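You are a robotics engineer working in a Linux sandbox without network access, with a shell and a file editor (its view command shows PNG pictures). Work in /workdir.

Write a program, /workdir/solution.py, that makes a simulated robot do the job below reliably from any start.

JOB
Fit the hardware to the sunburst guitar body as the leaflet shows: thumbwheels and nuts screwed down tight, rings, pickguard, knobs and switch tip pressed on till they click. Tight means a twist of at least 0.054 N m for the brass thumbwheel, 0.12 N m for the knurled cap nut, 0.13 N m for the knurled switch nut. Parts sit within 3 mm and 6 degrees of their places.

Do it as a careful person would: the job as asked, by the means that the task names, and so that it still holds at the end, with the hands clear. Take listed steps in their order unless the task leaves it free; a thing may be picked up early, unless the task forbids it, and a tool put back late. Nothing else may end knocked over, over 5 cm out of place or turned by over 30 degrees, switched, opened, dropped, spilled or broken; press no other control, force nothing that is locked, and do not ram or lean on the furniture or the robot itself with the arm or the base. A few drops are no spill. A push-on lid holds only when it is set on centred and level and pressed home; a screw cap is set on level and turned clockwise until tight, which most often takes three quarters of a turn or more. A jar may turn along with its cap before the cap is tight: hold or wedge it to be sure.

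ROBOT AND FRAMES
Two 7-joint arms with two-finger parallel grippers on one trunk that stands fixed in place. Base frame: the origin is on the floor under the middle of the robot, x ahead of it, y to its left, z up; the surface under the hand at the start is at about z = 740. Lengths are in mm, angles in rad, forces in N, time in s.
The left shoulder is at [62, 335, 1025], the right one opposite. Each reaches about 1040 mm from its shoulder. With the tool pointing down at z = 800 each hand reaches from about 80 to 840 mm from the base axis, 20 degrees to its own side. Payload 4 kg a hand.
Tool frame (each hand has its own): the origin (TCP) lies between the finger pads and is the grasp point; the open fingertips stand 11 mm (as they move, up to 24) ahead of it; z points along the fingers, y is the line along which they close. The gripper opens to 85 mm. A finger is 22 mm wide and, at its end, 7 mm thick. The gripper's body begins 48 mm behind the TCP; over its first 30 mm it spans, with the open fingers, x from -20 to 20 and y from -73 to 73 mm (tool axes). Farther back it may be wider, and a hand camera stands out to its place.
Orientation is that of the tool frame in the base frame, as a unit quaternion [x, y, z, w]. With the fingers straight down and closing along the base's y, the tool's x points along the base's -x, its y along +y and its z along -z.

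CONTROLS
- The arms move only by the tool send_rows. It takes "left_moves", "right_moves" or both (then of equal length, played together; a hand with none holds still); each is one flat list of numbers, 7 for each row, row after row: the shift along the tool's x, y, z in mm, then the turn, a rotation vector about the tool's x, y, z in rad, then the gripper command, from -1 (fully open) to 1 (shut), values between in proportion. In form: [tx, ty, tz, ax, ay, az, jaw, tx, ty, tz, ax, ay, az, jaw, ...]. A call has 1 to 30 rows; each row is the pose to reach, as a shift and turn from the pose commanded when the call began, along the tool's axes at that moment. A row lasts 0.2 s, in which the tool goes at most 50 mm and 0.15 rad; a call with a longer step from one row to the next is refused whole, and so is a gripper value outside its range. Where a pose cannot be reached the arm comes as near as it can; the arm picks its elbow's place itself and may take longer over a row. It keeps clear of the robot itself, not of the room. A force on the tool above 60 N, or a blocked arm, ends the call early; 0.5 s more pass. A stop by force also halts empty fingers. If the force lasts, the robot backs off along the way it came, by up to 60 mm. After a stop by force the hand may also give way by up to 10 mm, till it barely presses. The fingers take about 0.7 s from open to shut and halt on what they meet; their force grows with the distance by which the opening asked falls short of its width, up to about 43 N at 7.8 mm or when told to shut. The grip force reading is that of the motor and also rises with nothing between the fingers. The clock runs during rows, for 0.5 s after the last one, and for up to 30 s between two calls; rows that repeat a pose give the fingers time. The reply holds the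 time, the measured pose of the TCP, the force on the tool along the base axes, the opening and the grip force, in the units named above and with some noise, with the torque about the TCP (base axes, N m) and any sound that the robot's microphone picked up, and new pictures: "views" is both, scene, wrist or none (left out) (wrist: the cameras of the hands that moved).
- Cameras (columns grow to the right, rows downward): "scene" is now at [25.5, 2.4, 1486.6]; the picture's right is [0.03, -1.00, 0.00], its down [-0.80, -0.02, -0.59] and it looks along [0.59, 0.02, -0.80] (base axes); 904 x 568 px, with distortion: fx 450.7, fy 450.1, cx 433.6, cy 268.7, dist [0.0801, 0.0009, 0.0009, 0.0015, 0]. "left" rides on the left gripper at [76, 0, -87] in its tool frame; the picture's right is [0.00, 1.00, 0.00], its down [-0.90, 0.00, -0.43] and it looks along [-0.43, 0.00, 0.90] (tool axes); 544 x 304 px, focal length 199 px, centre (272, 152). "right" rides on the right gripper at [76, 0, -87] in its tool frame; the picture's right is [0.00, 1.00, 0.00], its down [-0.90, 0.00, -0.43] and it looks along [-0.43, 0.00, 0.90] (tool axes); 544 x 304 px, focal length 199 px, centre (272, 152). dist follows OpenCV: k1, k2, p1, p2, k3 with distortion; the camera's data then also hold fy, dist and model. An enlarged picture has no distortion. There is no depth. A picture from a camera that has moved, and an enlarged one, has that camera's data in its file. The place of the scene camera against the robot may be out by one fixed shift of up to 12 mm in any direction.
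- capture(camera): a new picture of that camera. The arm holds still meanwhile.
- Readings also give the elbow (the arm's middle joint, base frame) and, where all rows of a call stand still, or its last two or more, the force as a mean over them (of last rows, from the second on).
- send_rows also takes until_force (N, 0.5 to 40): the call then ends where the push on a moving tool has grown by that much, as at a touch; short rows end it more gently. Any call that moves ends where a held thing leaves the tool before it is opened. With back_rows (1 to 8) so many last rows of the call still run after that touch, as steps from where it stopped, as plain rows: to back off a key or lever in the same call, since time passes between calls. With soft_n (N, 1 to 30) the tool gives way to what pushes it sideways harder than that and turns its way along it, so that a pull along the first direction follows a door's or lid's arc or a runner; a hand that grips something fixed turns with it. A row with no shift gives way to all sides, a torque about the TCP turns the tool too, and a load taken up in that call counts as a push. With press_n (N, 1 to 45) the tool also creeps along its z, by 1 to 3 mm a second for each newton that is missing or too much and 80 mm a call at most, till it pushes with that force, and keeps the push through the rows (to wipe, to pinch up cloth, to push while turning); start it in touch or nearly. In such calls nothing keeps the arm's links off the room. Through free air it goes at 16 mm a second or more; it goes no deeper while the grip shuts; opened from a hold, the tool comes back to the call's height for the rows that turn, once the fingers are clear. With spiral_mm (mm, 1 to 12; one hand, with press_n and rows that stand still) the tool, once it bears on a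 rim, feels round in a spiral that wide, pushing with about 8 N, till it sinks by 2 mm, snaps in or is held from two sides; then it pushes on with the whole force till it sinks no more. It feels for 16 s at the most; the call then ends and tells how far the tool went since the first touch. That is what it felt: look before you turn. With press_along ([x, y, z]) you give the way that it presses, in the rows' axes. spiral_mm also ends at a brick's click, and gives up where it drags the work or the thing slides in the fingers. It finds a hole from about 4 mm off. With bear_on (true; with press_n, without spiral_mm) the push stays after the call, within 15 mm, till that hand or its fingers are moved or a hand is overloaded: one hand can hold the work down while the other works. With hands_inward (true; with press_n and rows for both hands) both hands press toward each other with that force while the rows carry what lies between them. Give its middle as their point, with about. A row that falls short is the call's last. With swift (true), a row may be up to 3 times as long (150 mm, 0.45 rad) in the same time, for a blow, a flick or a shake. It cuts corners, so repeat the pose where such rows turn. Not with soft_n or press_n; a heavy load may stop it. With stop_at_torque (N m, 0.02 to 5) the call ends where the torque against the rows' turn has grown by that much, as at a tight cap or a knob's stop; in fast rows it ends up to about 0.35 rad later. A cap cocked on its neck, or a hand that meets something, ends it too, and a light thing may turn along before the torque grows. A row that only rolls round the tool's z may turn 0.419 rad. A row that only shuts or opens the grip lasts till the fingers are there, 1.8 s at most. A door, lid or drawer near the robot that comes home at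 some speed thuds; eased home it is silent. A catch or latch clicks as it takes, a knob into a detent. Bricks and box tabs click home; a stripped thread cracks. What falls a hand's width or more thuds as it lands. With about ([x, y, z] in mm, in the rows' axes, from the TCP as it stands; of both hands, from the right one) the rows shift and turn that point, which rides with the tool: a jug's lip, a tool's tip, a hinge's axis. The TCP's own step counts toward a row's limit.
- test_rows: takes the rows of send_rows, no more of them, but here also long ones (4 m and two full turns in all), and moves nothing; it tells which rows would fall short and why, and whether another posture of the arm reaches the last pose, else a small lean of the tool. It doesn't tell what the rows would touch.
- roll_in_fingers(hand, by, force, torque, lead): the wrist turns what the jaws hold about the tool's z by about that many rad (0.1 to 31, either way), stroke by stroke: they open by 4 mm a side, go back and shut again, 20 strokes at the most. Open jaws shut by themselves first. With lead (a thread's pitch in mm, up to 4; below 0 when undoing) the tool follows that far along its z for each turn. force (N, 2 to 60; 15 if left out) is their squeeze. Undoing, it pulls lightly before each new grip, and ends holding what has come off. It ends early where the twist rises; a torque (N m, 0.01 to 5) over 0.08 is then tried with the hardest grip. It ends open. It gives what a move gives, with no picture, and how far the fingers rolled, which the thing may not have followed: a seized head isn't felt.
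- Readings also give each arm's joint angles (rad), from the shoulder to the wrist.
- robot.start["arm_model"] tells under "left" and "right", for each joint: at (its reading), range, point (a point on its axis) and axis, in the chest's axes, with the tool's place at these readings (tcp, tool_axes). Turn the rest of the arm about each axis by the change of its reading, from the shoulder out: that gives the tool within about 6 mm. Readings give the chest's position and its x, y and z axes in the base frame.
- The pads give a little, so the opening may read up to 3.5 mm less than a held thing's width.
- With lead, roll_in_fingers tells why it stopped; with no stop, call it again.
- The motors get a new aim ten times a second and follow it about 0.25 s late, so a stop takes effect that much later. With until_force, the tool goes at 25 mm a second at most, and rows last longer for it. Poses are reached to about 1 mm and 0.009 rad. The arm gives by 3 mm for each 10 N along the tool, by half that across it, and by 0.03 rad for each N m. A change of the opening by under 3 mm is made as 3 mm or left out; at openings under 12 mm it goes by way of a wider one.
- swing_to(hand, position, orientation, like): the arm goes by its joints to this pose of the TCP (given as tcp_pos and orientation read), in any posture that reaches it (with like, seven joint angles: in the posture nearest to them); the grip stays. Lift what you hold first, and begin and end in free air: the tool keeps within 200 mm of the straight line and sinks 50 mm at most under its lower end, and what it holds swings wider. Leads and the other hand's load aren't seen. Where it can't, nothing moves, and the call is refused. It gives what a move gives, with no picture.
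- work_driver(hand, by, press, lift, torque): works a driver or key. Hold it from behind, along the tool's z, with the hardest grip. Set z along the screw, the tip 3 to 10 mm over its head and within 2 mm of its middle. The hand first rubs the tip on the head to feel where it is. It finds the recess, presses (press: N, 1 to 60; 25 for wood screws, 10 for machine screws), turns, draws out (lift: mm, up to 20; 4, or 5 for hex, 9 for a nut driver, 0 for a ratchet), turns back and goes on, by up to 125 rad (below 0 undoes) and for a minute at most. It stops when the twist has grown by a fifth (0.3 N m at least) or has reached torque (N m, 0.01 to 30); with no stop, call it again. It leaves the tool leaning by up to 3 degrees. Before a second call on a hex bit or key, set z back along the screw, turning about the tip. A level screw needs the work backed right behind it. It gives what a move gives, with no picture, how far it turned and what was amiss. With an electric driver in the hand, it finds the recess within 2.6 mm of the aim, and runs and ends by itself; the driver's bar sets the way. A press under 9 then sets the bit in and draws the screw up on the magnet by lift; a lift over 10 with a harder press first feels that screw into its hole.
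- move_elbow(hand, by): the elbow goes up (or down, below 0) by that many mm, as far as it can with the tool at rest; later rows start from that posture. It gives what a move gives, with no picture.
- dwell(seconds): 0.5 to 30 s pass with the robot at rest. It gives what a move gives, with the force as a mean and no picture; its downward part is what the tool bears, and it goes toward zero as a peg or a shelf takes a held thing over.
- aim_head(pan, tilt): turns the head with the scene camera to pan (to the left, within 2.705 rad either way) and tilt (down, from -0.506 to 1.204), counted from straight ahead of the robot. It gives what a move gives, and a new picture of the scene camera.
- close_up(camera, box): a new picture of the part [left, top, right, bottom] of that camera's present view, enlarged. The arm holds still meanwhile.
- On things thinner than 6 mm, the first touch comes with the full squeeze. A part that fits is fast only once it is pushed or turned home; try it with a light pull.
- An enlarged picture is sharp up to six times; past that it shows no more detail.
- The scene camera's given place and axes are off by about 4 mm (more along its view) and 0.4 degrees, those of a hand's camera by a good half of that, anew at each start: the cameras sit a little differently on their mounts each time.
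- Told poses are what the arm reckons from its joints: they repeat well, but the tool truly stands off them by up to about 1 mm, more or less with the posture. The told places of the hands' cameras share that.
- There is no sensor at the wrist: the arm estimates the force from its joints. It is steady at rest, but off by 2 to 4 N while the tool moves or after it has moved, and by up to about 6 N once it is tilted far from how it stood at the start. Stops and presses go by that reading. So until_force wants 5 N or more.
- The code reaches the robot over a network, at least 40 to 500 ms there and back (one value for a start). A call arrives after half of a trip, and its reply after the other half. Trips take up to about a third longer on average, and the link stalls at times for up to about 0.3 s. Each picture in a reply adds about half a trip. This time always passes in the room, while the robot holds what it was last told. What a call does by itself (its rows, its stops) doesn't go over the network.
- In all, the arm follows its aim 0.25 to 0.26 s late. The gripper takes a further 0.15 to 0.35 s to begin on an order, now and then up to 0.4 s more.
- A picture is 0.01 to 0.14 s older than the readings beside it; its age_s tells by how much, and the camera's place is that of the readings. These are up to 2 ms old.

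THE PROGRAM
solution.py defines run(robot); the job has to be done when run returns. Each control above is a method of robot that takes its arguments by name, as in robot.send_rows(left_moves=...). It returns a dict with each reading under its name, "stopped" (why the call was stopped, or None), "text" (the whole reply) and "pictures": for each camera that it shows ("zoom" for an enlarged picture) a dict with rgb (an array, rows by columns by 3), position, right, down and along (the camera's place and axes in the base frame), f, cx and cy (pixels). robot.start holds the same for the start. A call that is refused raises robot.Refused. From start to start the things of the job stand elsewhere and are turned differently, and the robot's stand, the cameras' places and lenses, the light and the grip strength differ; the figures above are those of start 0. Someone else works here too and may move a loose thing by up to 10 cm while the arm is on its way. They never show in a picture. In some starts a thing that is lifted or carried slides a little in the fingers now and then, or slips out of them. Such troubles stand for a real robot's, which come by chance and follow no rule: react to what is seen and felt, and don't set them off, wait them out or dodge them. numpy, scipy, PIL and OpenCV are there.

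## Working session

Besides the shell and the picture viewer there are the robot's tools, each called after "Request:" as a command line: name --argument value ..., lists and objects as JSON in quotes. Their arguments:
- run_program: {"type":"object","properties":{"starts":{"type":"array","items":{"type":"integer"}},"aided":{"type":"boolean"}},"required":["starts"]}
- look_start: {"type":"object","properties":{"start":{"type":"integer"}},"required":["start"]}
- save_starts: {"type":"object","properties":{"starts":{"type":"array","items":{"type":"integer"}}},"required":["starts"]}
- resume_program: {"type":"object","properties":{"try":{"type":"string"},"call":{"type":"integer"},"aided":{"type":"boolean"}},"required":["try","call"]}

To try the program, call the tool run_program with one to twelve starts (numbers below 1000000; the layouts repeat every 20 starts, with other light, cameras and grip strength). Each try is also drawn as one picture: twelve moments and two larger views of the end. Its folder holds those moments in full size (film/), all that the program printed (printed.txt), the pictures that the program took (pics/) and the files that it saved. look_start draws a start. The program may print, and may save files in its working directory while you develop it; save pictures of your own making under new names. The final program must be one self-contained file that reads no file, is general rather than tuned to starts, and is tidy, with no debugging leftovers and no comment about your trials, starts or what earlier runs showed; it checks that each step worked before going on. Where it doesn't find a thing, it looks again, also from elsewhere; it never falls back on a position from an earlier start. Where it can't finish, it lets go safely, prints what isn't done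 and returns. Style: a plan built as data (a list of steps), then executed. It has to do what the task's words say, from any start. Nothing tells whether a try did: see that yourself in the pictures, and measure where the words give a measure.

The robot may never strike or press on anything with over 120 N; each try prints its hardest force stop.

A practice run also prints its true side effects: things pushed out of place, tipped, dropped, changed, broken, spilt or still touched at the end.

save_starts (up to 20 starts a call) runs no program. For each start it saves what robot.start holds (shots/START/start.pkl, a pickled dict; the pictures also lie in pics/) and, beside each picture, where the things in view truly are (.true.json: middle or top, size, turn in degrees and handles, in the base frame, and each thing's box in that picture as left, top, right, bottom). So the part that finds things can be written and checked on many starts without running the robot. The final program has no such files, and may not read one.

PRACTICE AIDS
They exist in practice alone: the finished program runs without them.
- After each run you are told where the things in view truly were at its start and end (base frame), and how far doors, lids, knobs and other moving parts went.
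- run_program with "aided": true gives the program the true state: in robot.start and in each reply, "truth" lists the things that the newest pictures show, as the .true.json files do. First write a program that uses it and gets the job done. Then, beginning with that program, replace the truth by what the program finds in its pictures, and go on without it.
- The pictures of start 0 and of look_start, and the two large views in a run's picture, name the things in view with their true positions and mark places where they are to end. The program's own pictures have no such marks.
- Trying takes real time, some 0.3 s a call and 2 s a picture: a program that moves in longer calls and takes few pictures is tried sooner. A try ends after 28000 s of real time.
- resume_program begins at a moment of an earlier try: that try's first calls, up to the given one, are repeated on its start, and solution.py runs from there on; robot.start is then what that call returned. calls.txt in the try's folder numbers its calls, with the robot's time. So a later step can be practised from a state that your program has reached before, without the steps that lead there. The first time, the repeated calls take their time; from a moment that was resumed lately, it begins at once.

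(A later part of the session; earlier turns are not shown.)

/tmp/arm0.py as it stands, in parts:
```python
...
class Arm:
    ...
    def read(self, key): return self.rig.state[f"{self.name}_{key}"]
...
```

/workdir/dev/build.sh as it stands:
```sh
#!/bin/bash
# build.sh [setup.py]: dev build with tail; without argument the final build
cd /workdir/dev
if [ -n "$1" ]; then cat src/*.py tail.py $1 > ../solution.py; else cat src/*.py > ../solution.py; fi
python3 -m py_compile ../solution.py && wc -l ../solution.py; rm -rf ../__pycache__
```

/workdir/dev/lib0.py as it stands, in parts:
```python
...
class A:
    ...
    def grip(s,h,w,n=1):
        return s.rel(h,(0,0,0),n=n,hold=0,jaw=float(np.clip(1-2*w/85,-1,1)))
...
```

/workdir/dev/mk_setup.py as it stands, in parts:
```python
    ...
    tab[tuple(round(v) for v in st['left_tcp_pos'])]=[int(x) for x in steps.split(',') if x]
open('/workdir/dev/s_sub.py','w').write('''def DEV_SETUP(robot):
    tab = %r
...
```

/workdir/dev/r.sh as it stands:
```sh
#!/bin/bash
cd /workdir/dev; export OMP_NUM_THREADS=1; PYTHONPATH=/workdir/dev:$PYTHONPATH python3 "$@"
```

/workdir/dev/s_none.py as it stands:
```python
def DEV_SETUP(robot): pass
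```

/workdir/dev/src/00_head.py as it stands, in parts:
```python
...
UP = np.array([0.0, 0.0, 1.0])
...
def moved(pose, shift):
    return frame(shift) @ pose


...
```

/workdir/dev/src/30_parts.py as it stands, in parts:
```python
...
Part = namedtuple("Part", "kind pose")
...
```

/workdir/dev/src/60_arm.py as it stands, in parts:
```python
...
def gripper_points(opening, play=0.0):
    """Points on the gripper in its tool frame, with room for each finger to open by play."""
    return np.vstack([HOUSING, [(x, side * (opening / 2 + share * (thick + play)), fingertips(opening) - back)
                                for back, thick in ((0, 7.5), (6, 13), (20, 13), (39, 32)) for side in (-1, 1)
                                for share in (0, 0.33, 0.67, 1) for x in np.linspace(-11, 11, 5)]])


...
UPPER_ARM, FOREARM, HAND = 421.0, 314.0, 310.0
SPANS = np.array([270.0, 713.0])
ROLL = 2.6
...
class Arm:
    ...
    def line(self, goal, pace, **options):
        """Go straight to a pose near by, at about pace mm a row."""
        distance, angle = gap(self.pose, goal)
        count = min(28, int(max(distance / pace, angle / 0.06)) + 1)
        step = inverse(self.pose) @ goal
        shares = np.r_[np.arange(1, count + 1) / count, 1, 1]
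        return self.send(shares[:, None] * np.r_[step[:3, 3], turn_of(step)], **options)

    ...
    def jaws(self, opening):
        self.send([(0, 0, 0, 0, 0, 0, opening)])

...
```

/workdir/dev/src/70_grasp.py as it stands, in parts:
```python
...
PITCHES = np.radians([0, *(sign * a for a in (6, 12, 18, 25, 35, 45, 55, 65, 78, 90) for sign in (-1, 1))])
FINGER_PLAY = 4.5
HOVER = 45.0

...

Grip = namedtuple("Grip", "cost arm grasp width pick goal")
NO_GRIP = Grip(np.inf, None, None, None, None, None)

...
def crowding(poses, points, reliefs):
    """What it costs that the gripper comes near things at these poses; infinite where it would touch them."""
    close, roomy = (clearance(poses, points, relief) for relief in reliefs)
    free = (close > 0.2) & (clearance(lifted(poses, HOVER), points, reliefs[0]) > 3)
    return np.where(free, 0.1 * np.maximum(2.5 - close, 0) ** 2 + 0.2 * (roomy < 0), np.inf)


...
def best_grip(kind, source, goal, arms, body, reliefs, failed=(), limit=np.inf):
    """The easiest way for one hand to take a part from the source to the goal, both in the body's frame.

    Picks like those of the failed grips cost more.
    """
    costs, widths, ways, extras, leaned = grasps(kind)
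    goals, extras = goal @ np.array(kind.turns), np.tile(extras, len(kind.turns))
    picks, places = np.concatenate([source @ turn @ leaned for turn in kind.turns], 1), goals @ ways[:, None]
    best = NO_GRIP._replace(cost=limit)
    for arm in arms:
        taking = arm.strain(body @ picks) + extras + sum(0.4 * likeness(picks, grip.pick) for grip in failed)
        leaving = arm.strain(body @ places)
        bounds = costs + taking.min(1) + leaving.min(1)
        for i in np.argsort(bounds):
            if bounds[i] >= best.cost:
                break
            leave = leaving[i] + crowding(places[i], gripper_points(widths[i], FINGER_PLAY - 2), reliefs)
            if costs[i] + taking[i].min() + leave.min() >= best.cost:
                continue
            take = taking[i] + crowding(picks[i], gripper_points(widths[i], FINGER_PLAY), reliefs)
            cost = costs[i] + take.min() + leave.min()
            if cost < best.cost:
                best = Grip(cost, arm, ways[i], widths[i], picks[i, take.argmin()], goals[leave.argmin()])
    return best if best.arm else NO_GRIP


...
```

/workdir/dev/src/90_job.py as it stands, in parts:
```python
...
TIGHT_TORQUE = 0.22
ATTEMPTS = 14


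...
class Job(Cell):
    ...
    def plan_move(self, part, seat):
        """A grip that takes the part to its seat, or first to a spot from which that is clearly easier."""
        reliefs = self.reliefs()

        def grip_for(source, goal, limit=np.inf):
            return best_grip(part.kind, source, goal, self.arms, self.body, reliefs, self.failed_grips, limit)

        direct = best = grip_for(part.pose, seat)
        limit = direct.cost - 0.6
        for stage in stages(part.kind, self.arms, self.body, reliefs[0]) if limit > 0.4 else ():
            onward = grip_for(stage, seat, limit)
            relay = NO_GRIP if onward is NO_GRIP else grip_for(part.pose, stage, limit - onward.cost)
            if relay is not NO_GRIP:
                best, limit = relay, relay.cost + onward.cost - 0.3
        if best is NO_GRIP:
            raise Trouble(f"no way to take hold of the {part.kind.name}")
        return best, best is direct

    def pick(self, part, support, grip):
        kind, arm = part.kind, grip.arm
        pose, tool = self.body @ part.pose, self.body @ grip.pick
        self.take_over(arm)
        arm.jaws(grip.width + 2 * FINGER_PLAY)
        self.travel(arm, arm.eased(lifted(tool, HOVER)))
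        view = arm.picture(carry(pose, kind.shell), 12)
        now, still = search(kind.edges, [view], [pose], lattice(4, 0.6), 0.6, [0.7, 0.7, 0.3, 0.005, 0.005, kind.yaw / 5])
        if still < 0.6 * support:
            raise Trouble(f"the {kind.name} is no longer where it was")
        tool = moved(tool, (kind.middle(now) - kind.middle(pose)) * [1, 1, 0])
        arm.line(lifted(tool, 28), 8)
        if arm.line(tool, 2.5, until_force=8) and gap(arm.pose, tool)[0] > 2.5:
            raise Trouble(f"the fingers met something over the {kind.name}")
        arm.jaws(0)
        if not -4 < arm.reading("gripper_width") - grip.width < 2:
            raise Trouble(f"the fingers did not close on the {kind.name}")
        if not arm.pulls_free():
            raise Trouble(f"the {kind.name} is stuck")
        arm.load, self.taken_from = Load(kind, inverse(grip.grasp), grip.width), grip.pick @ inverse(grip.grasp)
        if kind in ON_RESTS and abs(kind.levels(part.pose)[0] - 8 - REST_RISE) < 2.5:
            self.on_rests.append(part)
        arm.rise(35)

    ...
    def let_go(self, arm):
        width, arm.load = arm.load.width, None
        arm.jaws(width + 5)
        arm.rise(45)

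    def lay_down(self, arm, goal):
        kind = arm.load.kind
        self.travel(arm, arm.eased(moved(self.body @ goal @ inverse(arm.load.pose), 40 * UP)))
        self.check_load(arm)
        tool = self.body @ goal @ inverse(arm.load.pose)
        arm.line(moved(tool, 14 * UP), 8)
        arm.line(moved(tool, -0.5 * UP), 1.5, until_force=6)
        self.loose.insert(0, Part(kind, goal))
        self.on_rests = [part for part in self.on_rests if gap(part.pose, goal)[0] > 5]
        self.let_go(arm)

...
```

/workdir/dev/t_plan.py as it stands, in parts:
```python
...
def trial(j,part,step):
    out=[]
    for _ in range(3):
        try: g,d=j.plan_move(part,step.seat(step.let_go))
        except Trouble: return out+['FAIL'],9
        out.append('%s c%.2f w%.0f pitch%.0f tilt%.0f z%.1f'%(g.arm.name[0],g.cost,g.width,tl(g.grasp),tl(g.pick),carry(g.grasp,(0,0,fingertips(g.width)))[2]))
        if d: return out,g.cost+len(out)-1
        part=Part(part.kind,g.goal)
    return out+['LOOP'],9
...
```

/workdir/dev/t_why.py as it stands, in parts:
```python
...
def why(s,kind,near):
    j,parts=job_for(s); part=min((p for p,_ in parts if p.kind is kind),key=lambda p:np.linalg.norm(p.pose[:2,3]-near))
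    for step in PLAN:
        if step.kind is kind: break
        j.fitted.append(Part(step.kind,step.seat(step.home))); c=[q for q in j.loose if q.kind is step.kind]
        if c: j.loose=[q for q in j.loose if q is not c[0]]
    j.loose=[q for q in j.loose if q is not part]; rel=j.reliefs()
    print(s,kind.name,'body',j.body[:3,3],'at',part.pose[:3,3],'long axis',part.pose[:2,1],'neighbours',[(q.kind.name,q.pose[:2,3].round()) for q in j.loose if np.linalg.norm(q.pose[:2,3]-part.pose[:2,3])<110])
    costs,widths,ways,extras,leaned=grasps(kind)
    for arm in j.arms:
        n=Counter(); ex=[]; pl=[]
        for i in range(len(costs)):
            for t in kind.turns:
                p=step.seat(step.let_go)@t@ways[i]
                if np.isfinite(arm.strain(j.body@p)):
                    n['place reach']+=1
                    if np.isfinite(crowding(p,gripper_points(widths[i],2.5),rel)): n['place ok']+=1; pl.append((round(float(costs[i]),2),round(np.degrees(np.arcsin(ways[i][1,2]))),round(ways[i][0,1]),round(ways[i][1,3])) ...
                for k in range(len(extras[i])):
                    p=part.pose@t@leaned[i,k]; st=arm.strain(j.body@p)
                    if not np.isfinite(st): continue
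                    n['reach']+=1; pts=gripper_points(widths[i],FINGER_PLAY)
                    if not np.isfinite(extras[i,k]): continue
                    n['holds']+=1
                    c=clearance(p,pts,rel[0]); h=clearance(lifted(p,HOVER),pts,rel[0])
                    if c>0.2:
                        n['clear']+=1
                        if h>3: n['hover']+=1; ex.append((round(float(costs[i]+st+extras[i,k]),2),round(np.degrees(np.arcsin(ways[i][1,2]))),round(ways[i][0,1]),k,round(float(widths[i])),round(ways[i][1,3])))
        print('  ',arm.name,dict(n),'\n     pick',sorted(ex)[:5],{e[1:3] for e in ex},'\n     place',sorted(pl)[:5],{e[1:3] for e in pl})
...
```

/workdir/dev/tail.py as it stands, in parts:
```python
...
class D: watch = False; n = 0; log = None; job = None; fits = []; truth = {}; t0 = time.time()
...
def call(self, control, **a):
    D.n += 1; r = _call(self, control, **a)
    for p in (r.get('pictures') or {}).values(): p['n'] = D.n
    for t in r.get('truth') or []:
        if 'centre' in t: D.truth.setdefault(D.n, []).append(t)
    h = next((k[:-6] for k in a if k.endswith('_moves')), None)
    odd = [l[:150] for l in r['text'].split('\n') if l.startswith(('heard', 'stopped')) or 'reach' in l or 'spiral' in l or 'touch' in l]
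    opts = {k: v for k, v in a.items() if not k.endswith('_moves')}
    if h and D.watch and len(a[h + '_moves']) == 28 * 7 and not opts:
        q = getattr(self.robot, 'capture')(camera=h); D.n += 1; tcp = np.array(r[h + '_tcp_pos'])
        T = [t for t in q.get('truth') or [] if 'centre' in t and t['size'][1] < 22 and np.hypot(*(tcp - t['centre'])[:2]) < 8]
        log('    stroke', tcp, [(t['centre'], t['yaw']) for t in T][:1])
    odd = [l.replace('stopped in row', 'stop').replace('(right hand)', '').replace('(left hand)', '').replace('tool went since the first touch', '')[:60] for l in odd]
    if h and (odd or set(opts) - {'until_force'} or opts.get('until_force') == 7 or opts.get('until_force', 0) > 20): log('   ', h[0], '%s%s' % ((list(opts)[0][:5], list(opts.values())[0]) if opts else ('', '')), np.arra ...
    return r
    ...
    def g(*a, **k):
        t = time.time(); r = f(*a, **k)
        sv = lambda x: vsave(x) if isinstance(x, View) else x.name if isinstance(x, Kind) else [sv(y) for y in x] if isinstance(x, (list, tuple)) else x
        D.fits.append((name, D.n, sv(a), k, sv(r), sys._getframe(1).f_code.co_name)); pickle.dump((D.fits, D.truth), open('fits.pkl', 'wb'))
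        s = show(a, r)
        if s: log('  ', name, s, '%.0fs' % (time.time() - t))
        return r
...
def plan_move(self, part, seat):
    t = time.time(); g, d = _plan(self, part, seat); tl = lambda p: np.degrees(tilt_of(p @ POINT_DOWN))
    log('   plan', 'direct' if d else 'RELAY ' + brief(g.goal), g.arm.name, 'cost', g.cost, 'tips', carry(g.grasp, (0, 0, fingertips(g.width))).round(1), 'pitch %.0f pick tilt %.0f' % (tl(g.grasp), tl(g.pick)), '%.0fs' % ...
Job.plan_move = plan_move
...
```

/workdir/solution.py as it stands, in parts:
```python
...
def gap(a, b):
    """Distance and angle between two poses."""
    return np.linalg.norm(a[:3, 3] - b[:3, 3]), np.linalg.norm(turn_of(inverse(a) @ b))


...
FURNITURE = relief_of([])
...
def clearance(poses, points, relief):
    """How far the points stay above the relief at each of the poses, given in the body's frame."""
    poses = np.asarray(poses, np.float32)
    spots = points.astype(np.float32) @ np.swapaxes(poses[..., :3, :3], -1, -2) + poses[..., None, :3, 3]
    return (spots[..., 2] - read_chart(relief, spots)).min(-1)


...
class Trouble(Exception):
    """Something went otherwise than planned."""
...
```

```bash
cd /workdir/dev; python3 - <<'E'
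def sub(f,a,b,n=1):
    f='/workdir/dev/'+f; s=open(f).read(); assert s.count(a)==1,(f,a,s.count(a))
    open(f,'w').write(s.replace(a,b))
sub('src/70_grasp.py','''FINGER_PLAY = 4.5
''','''PLAYS = {4.5: 0.0, 2.2: 0.3}  # room beside a part for each open finger, with what it costs
PARTING = 2.5
''')
sub('src/70_grasp.py','''"cost arm grasp width pick goal")
NO_GRIP = Grip(np.inf, None, None, None, None, None)''','''"cost arm grasp width play pick goal")
NO_GRIP = Grip(np.inf, *[None] * 6)''')
sub('src/70_grasp.py','''gripper_points(widths[i], FINGER_PLAY - 2), reliefs)
            if costs[i] + taking[i].min() + leave.min() >= best.cost:
                continue
            take = taking[i] + crowding(picks[i], gripper_points(widths[i], FINGER_PLAY), reliefs)
            cost = costs[i] + take.min() + leave.min()
            if cost < best.cost:
                best = Grip(cost, arm, ways[i], widths[i], picks[i, take.argmin()], goals[leave.argmin()])
''','''gripper_points(widths[i], PARTING), reliefs)
            for play, extra in PLAYS.items():
                cost = costs[i] + leave.min() + extra + taking[i]
                hopeful = cost < best.cost
                if hopeful.any():
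                    cost = cost[hopeful] + crowding(picks[i, hopeful], gripper_points(widths[i], play), reliefs)
                    if cost.min() < best.cost:
                        pick = picks[i, hopeful][cost.argmin()]
                        best = Grip(cost.min(), arm, ways[i], widths[i], play, pick, goals[leave.argmin()])
''')
sub('src/60_arm.py',"SPANS = np.array([270.0, 713.0])","SPANS = np.array([270.0, 720.0])")
sub('src/90_job.py',"arm.jaws(grip.width + 2 * FINGER_PLAY)","arm.jaws(grip.width + 2 * grip.play)")
sub('src/90_job.py',"arm.jaws(width + 5)","arm.jaws(width + 2 * PARTING)")
sub('src/90_job.py',"grip_for(part.pose, stage, limit - onward.cost)","grip_for(part.pose, moved(stage, DROP * UP), limit - onward.cost)")
sub('src/90_job.py',"arm.line(moved(tool, -0.5 * UP), 1.5, until_force=6)","arm.line(moved(tool, -(DROP + 0.5) * UP), 1.5, until_force=6)")
sub('src/90_job.py',"ATTEMPTS = 14\n","DROP = 3.0  # how far the fingertips may stand out under a part that is laid down\nATTEMPTS = 14\n")
sub('src/90_job.py','''            relay = NO_GRIP if onward is NO_GRIP else grip_for(part.pose, moved(stage, DROP * UP), limit - onward.cost)
            if relay is not NO_GRIP:
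''','''            relay = onward.arm and grip_for(part.pose, moved(stage, DROP * UP), limit - onward.cost)
            if relay and relay.arm:
''')
sub('t_plan.py',"part=Part(part.kind,g.goal)","part=Part(part.kind,moved(g.goal,-DROP*UP))")
sub('t_plan.py',"'%s c%.2f w%.0f pitch%.0f tilt%.0f z%.1f'%(g.arm.name[0],g.cost,g.width,","'%s c%.2f w%.0f p%.0f pitch%.0f tilt%.0f z%.1f'%(g.arm.name[0],g.cost,g.width,g.play,")
E
sed -i 's/FINGER_PLAY/2.2/' t_why.py
(./r.sh t_plan.py 0,1,2,3,4,5,6,7,8,9 > /tmp/a.txt 2>&1 & ./r.sh t_plan.py 10,11,12,13,14,15,16,17,18,19 > /tmp/b.txt 2>&1; wait); cat /tmp/a.txt /tmp/b.txt | grep -v "done [12]*.s"
```

```text
3 pickup ring [258. 323.   0.] tilt 0 ['l c0.96 w47 p4 pitch6 tilt6 z3.3']
5 pickup ring [265. 328.   0.] tilt 0 ['l c1.29 w47 p4 pitch12 tilt12 z4.0']
5 black knob [ 273. -225.    0.] tilt 0 ['r c1.29 w25 p4 pitch25 tilt25 z6.7']
6 tailpiece [ 277. -266.    0.] tilt 0 ['r c1.33 w19 p4 pitch6 tilt8 z5.2']
7 tailpiece [ 230. -218.    0.] tilt 0 ['r c2.36 w19 p4 pitch18 tilt19 z5.8']
7 cap nut [ 265. -297.    0.] tilt 0 ['r c1.44 w16 p4 pitch35 tilt35 z8.7']
8 cap nut [ 286. -288.    0.] tilt 0 ['r c0.98 w16 p4 pitch18 tilt18 z5.8']
8 pickup ring [ 62. 504.   0.] tilt 0 ['l c1.16 w47 p2 pitch0 tilt0 z4.0']
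15 bridge [ 179. -253.    0.] tilt 0 ['r c2.40 w13 p2 pitch0 tilt11 z4.4']
15 pickup [-52. 502.   5.] tilt 7 ['l c0.93 w38 p4 pitch18 tilt18 z14.4']
15 pickup ring [208. 316.   5.] tilt 5 ['l c1.43 w47 p4 pitch25 tilt25 z4.0']
15 pickguard [123. 372.  15.] tilt 0 ['l c1.30 w44 p4 pitch6 tilt6 z0.8']
16 pickup ring [ 23. 504.   0.] tilt 0 ['l c1.11 w47 p2 pitch0 tilt0 z4.0']
16 pickup ring [245. 346.   0.] tilt 0 ['l c0.81 w47 p4 pitch6 tilt6 z3.3']
17 bridge [  27. -218.    0.] tilt 0 ['r c0.95 w5 p4 pitch0 tilt0 z9.7']
17 pickup ring [ -4. 279.   8.] tilt 9 ['r c0.86 w47 p4 pitch6 tilt6 z3.3']
17 pickguard [118. 378.  15.] tilt 0 ['l c1.34 w44 p4 pitch6 tilt6 z0.8']
18 cap nut [ 265. -241.    0.] tilt 0 ['r c1.16 w16 p4 pitch12 tilt12 z4.4']
19 bridge [ -90. -219.    0.] tilt 0 ['l c0.92 w5 p4 pitch0 tilt0 z9.7']
```

```bash
cd /workdir/dev; python3 - <<'E'
def sub(f,a,b,n=1):
    f='/workdir/dev/'+f; s=open(f).read(); assert s.count(a)==1,(f,a,s.count(a))
    open(f,'w').write(s.replace(a,b))
sub('src/90_job.py','''        if arm.line(tool, 2.5, until_force=8) and gap(arm.pose, tool)[0] > 2.5:
            raise Trouble(f"the fingers met something over the {kind.name}")
        arm.jaws(0)
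''','''        if kind.height < 5 and clearance(grip.pick, gripper_points(grip.width), FURNITURE) < 1.5:
            arm.line(moved(tool, -4 * UP), 1.2, until_force=6)  # a thin part is taken with the fingertips on its floor
        else:
            arm.line(tool, 2.5, until_force=8)
        if (arm.pose - tool)[2, 3] > 2.5:
            raise Trouble(f"the fingers met something over the {kind.name}")
        arm.jaws(0)
''')
sub('tail.py',"'cost', g.cost,","'cost', g.cost, 'w %.0f/%.0f' % (g.width, g.play),")
sub('tail.py',"""replace('tool went since the first touch', '')[:60]""","""replace('tool went since the first touch', '').replace('out of reach, approached as far as the arm can', 'OOR')[:(130 if 'reach' in l else 60)]""")
E
./build.sh s_none.py; python3 -m pyflakes ../solution.py 2>/dev/null | head
```

```text
1532 ../solution.py
```

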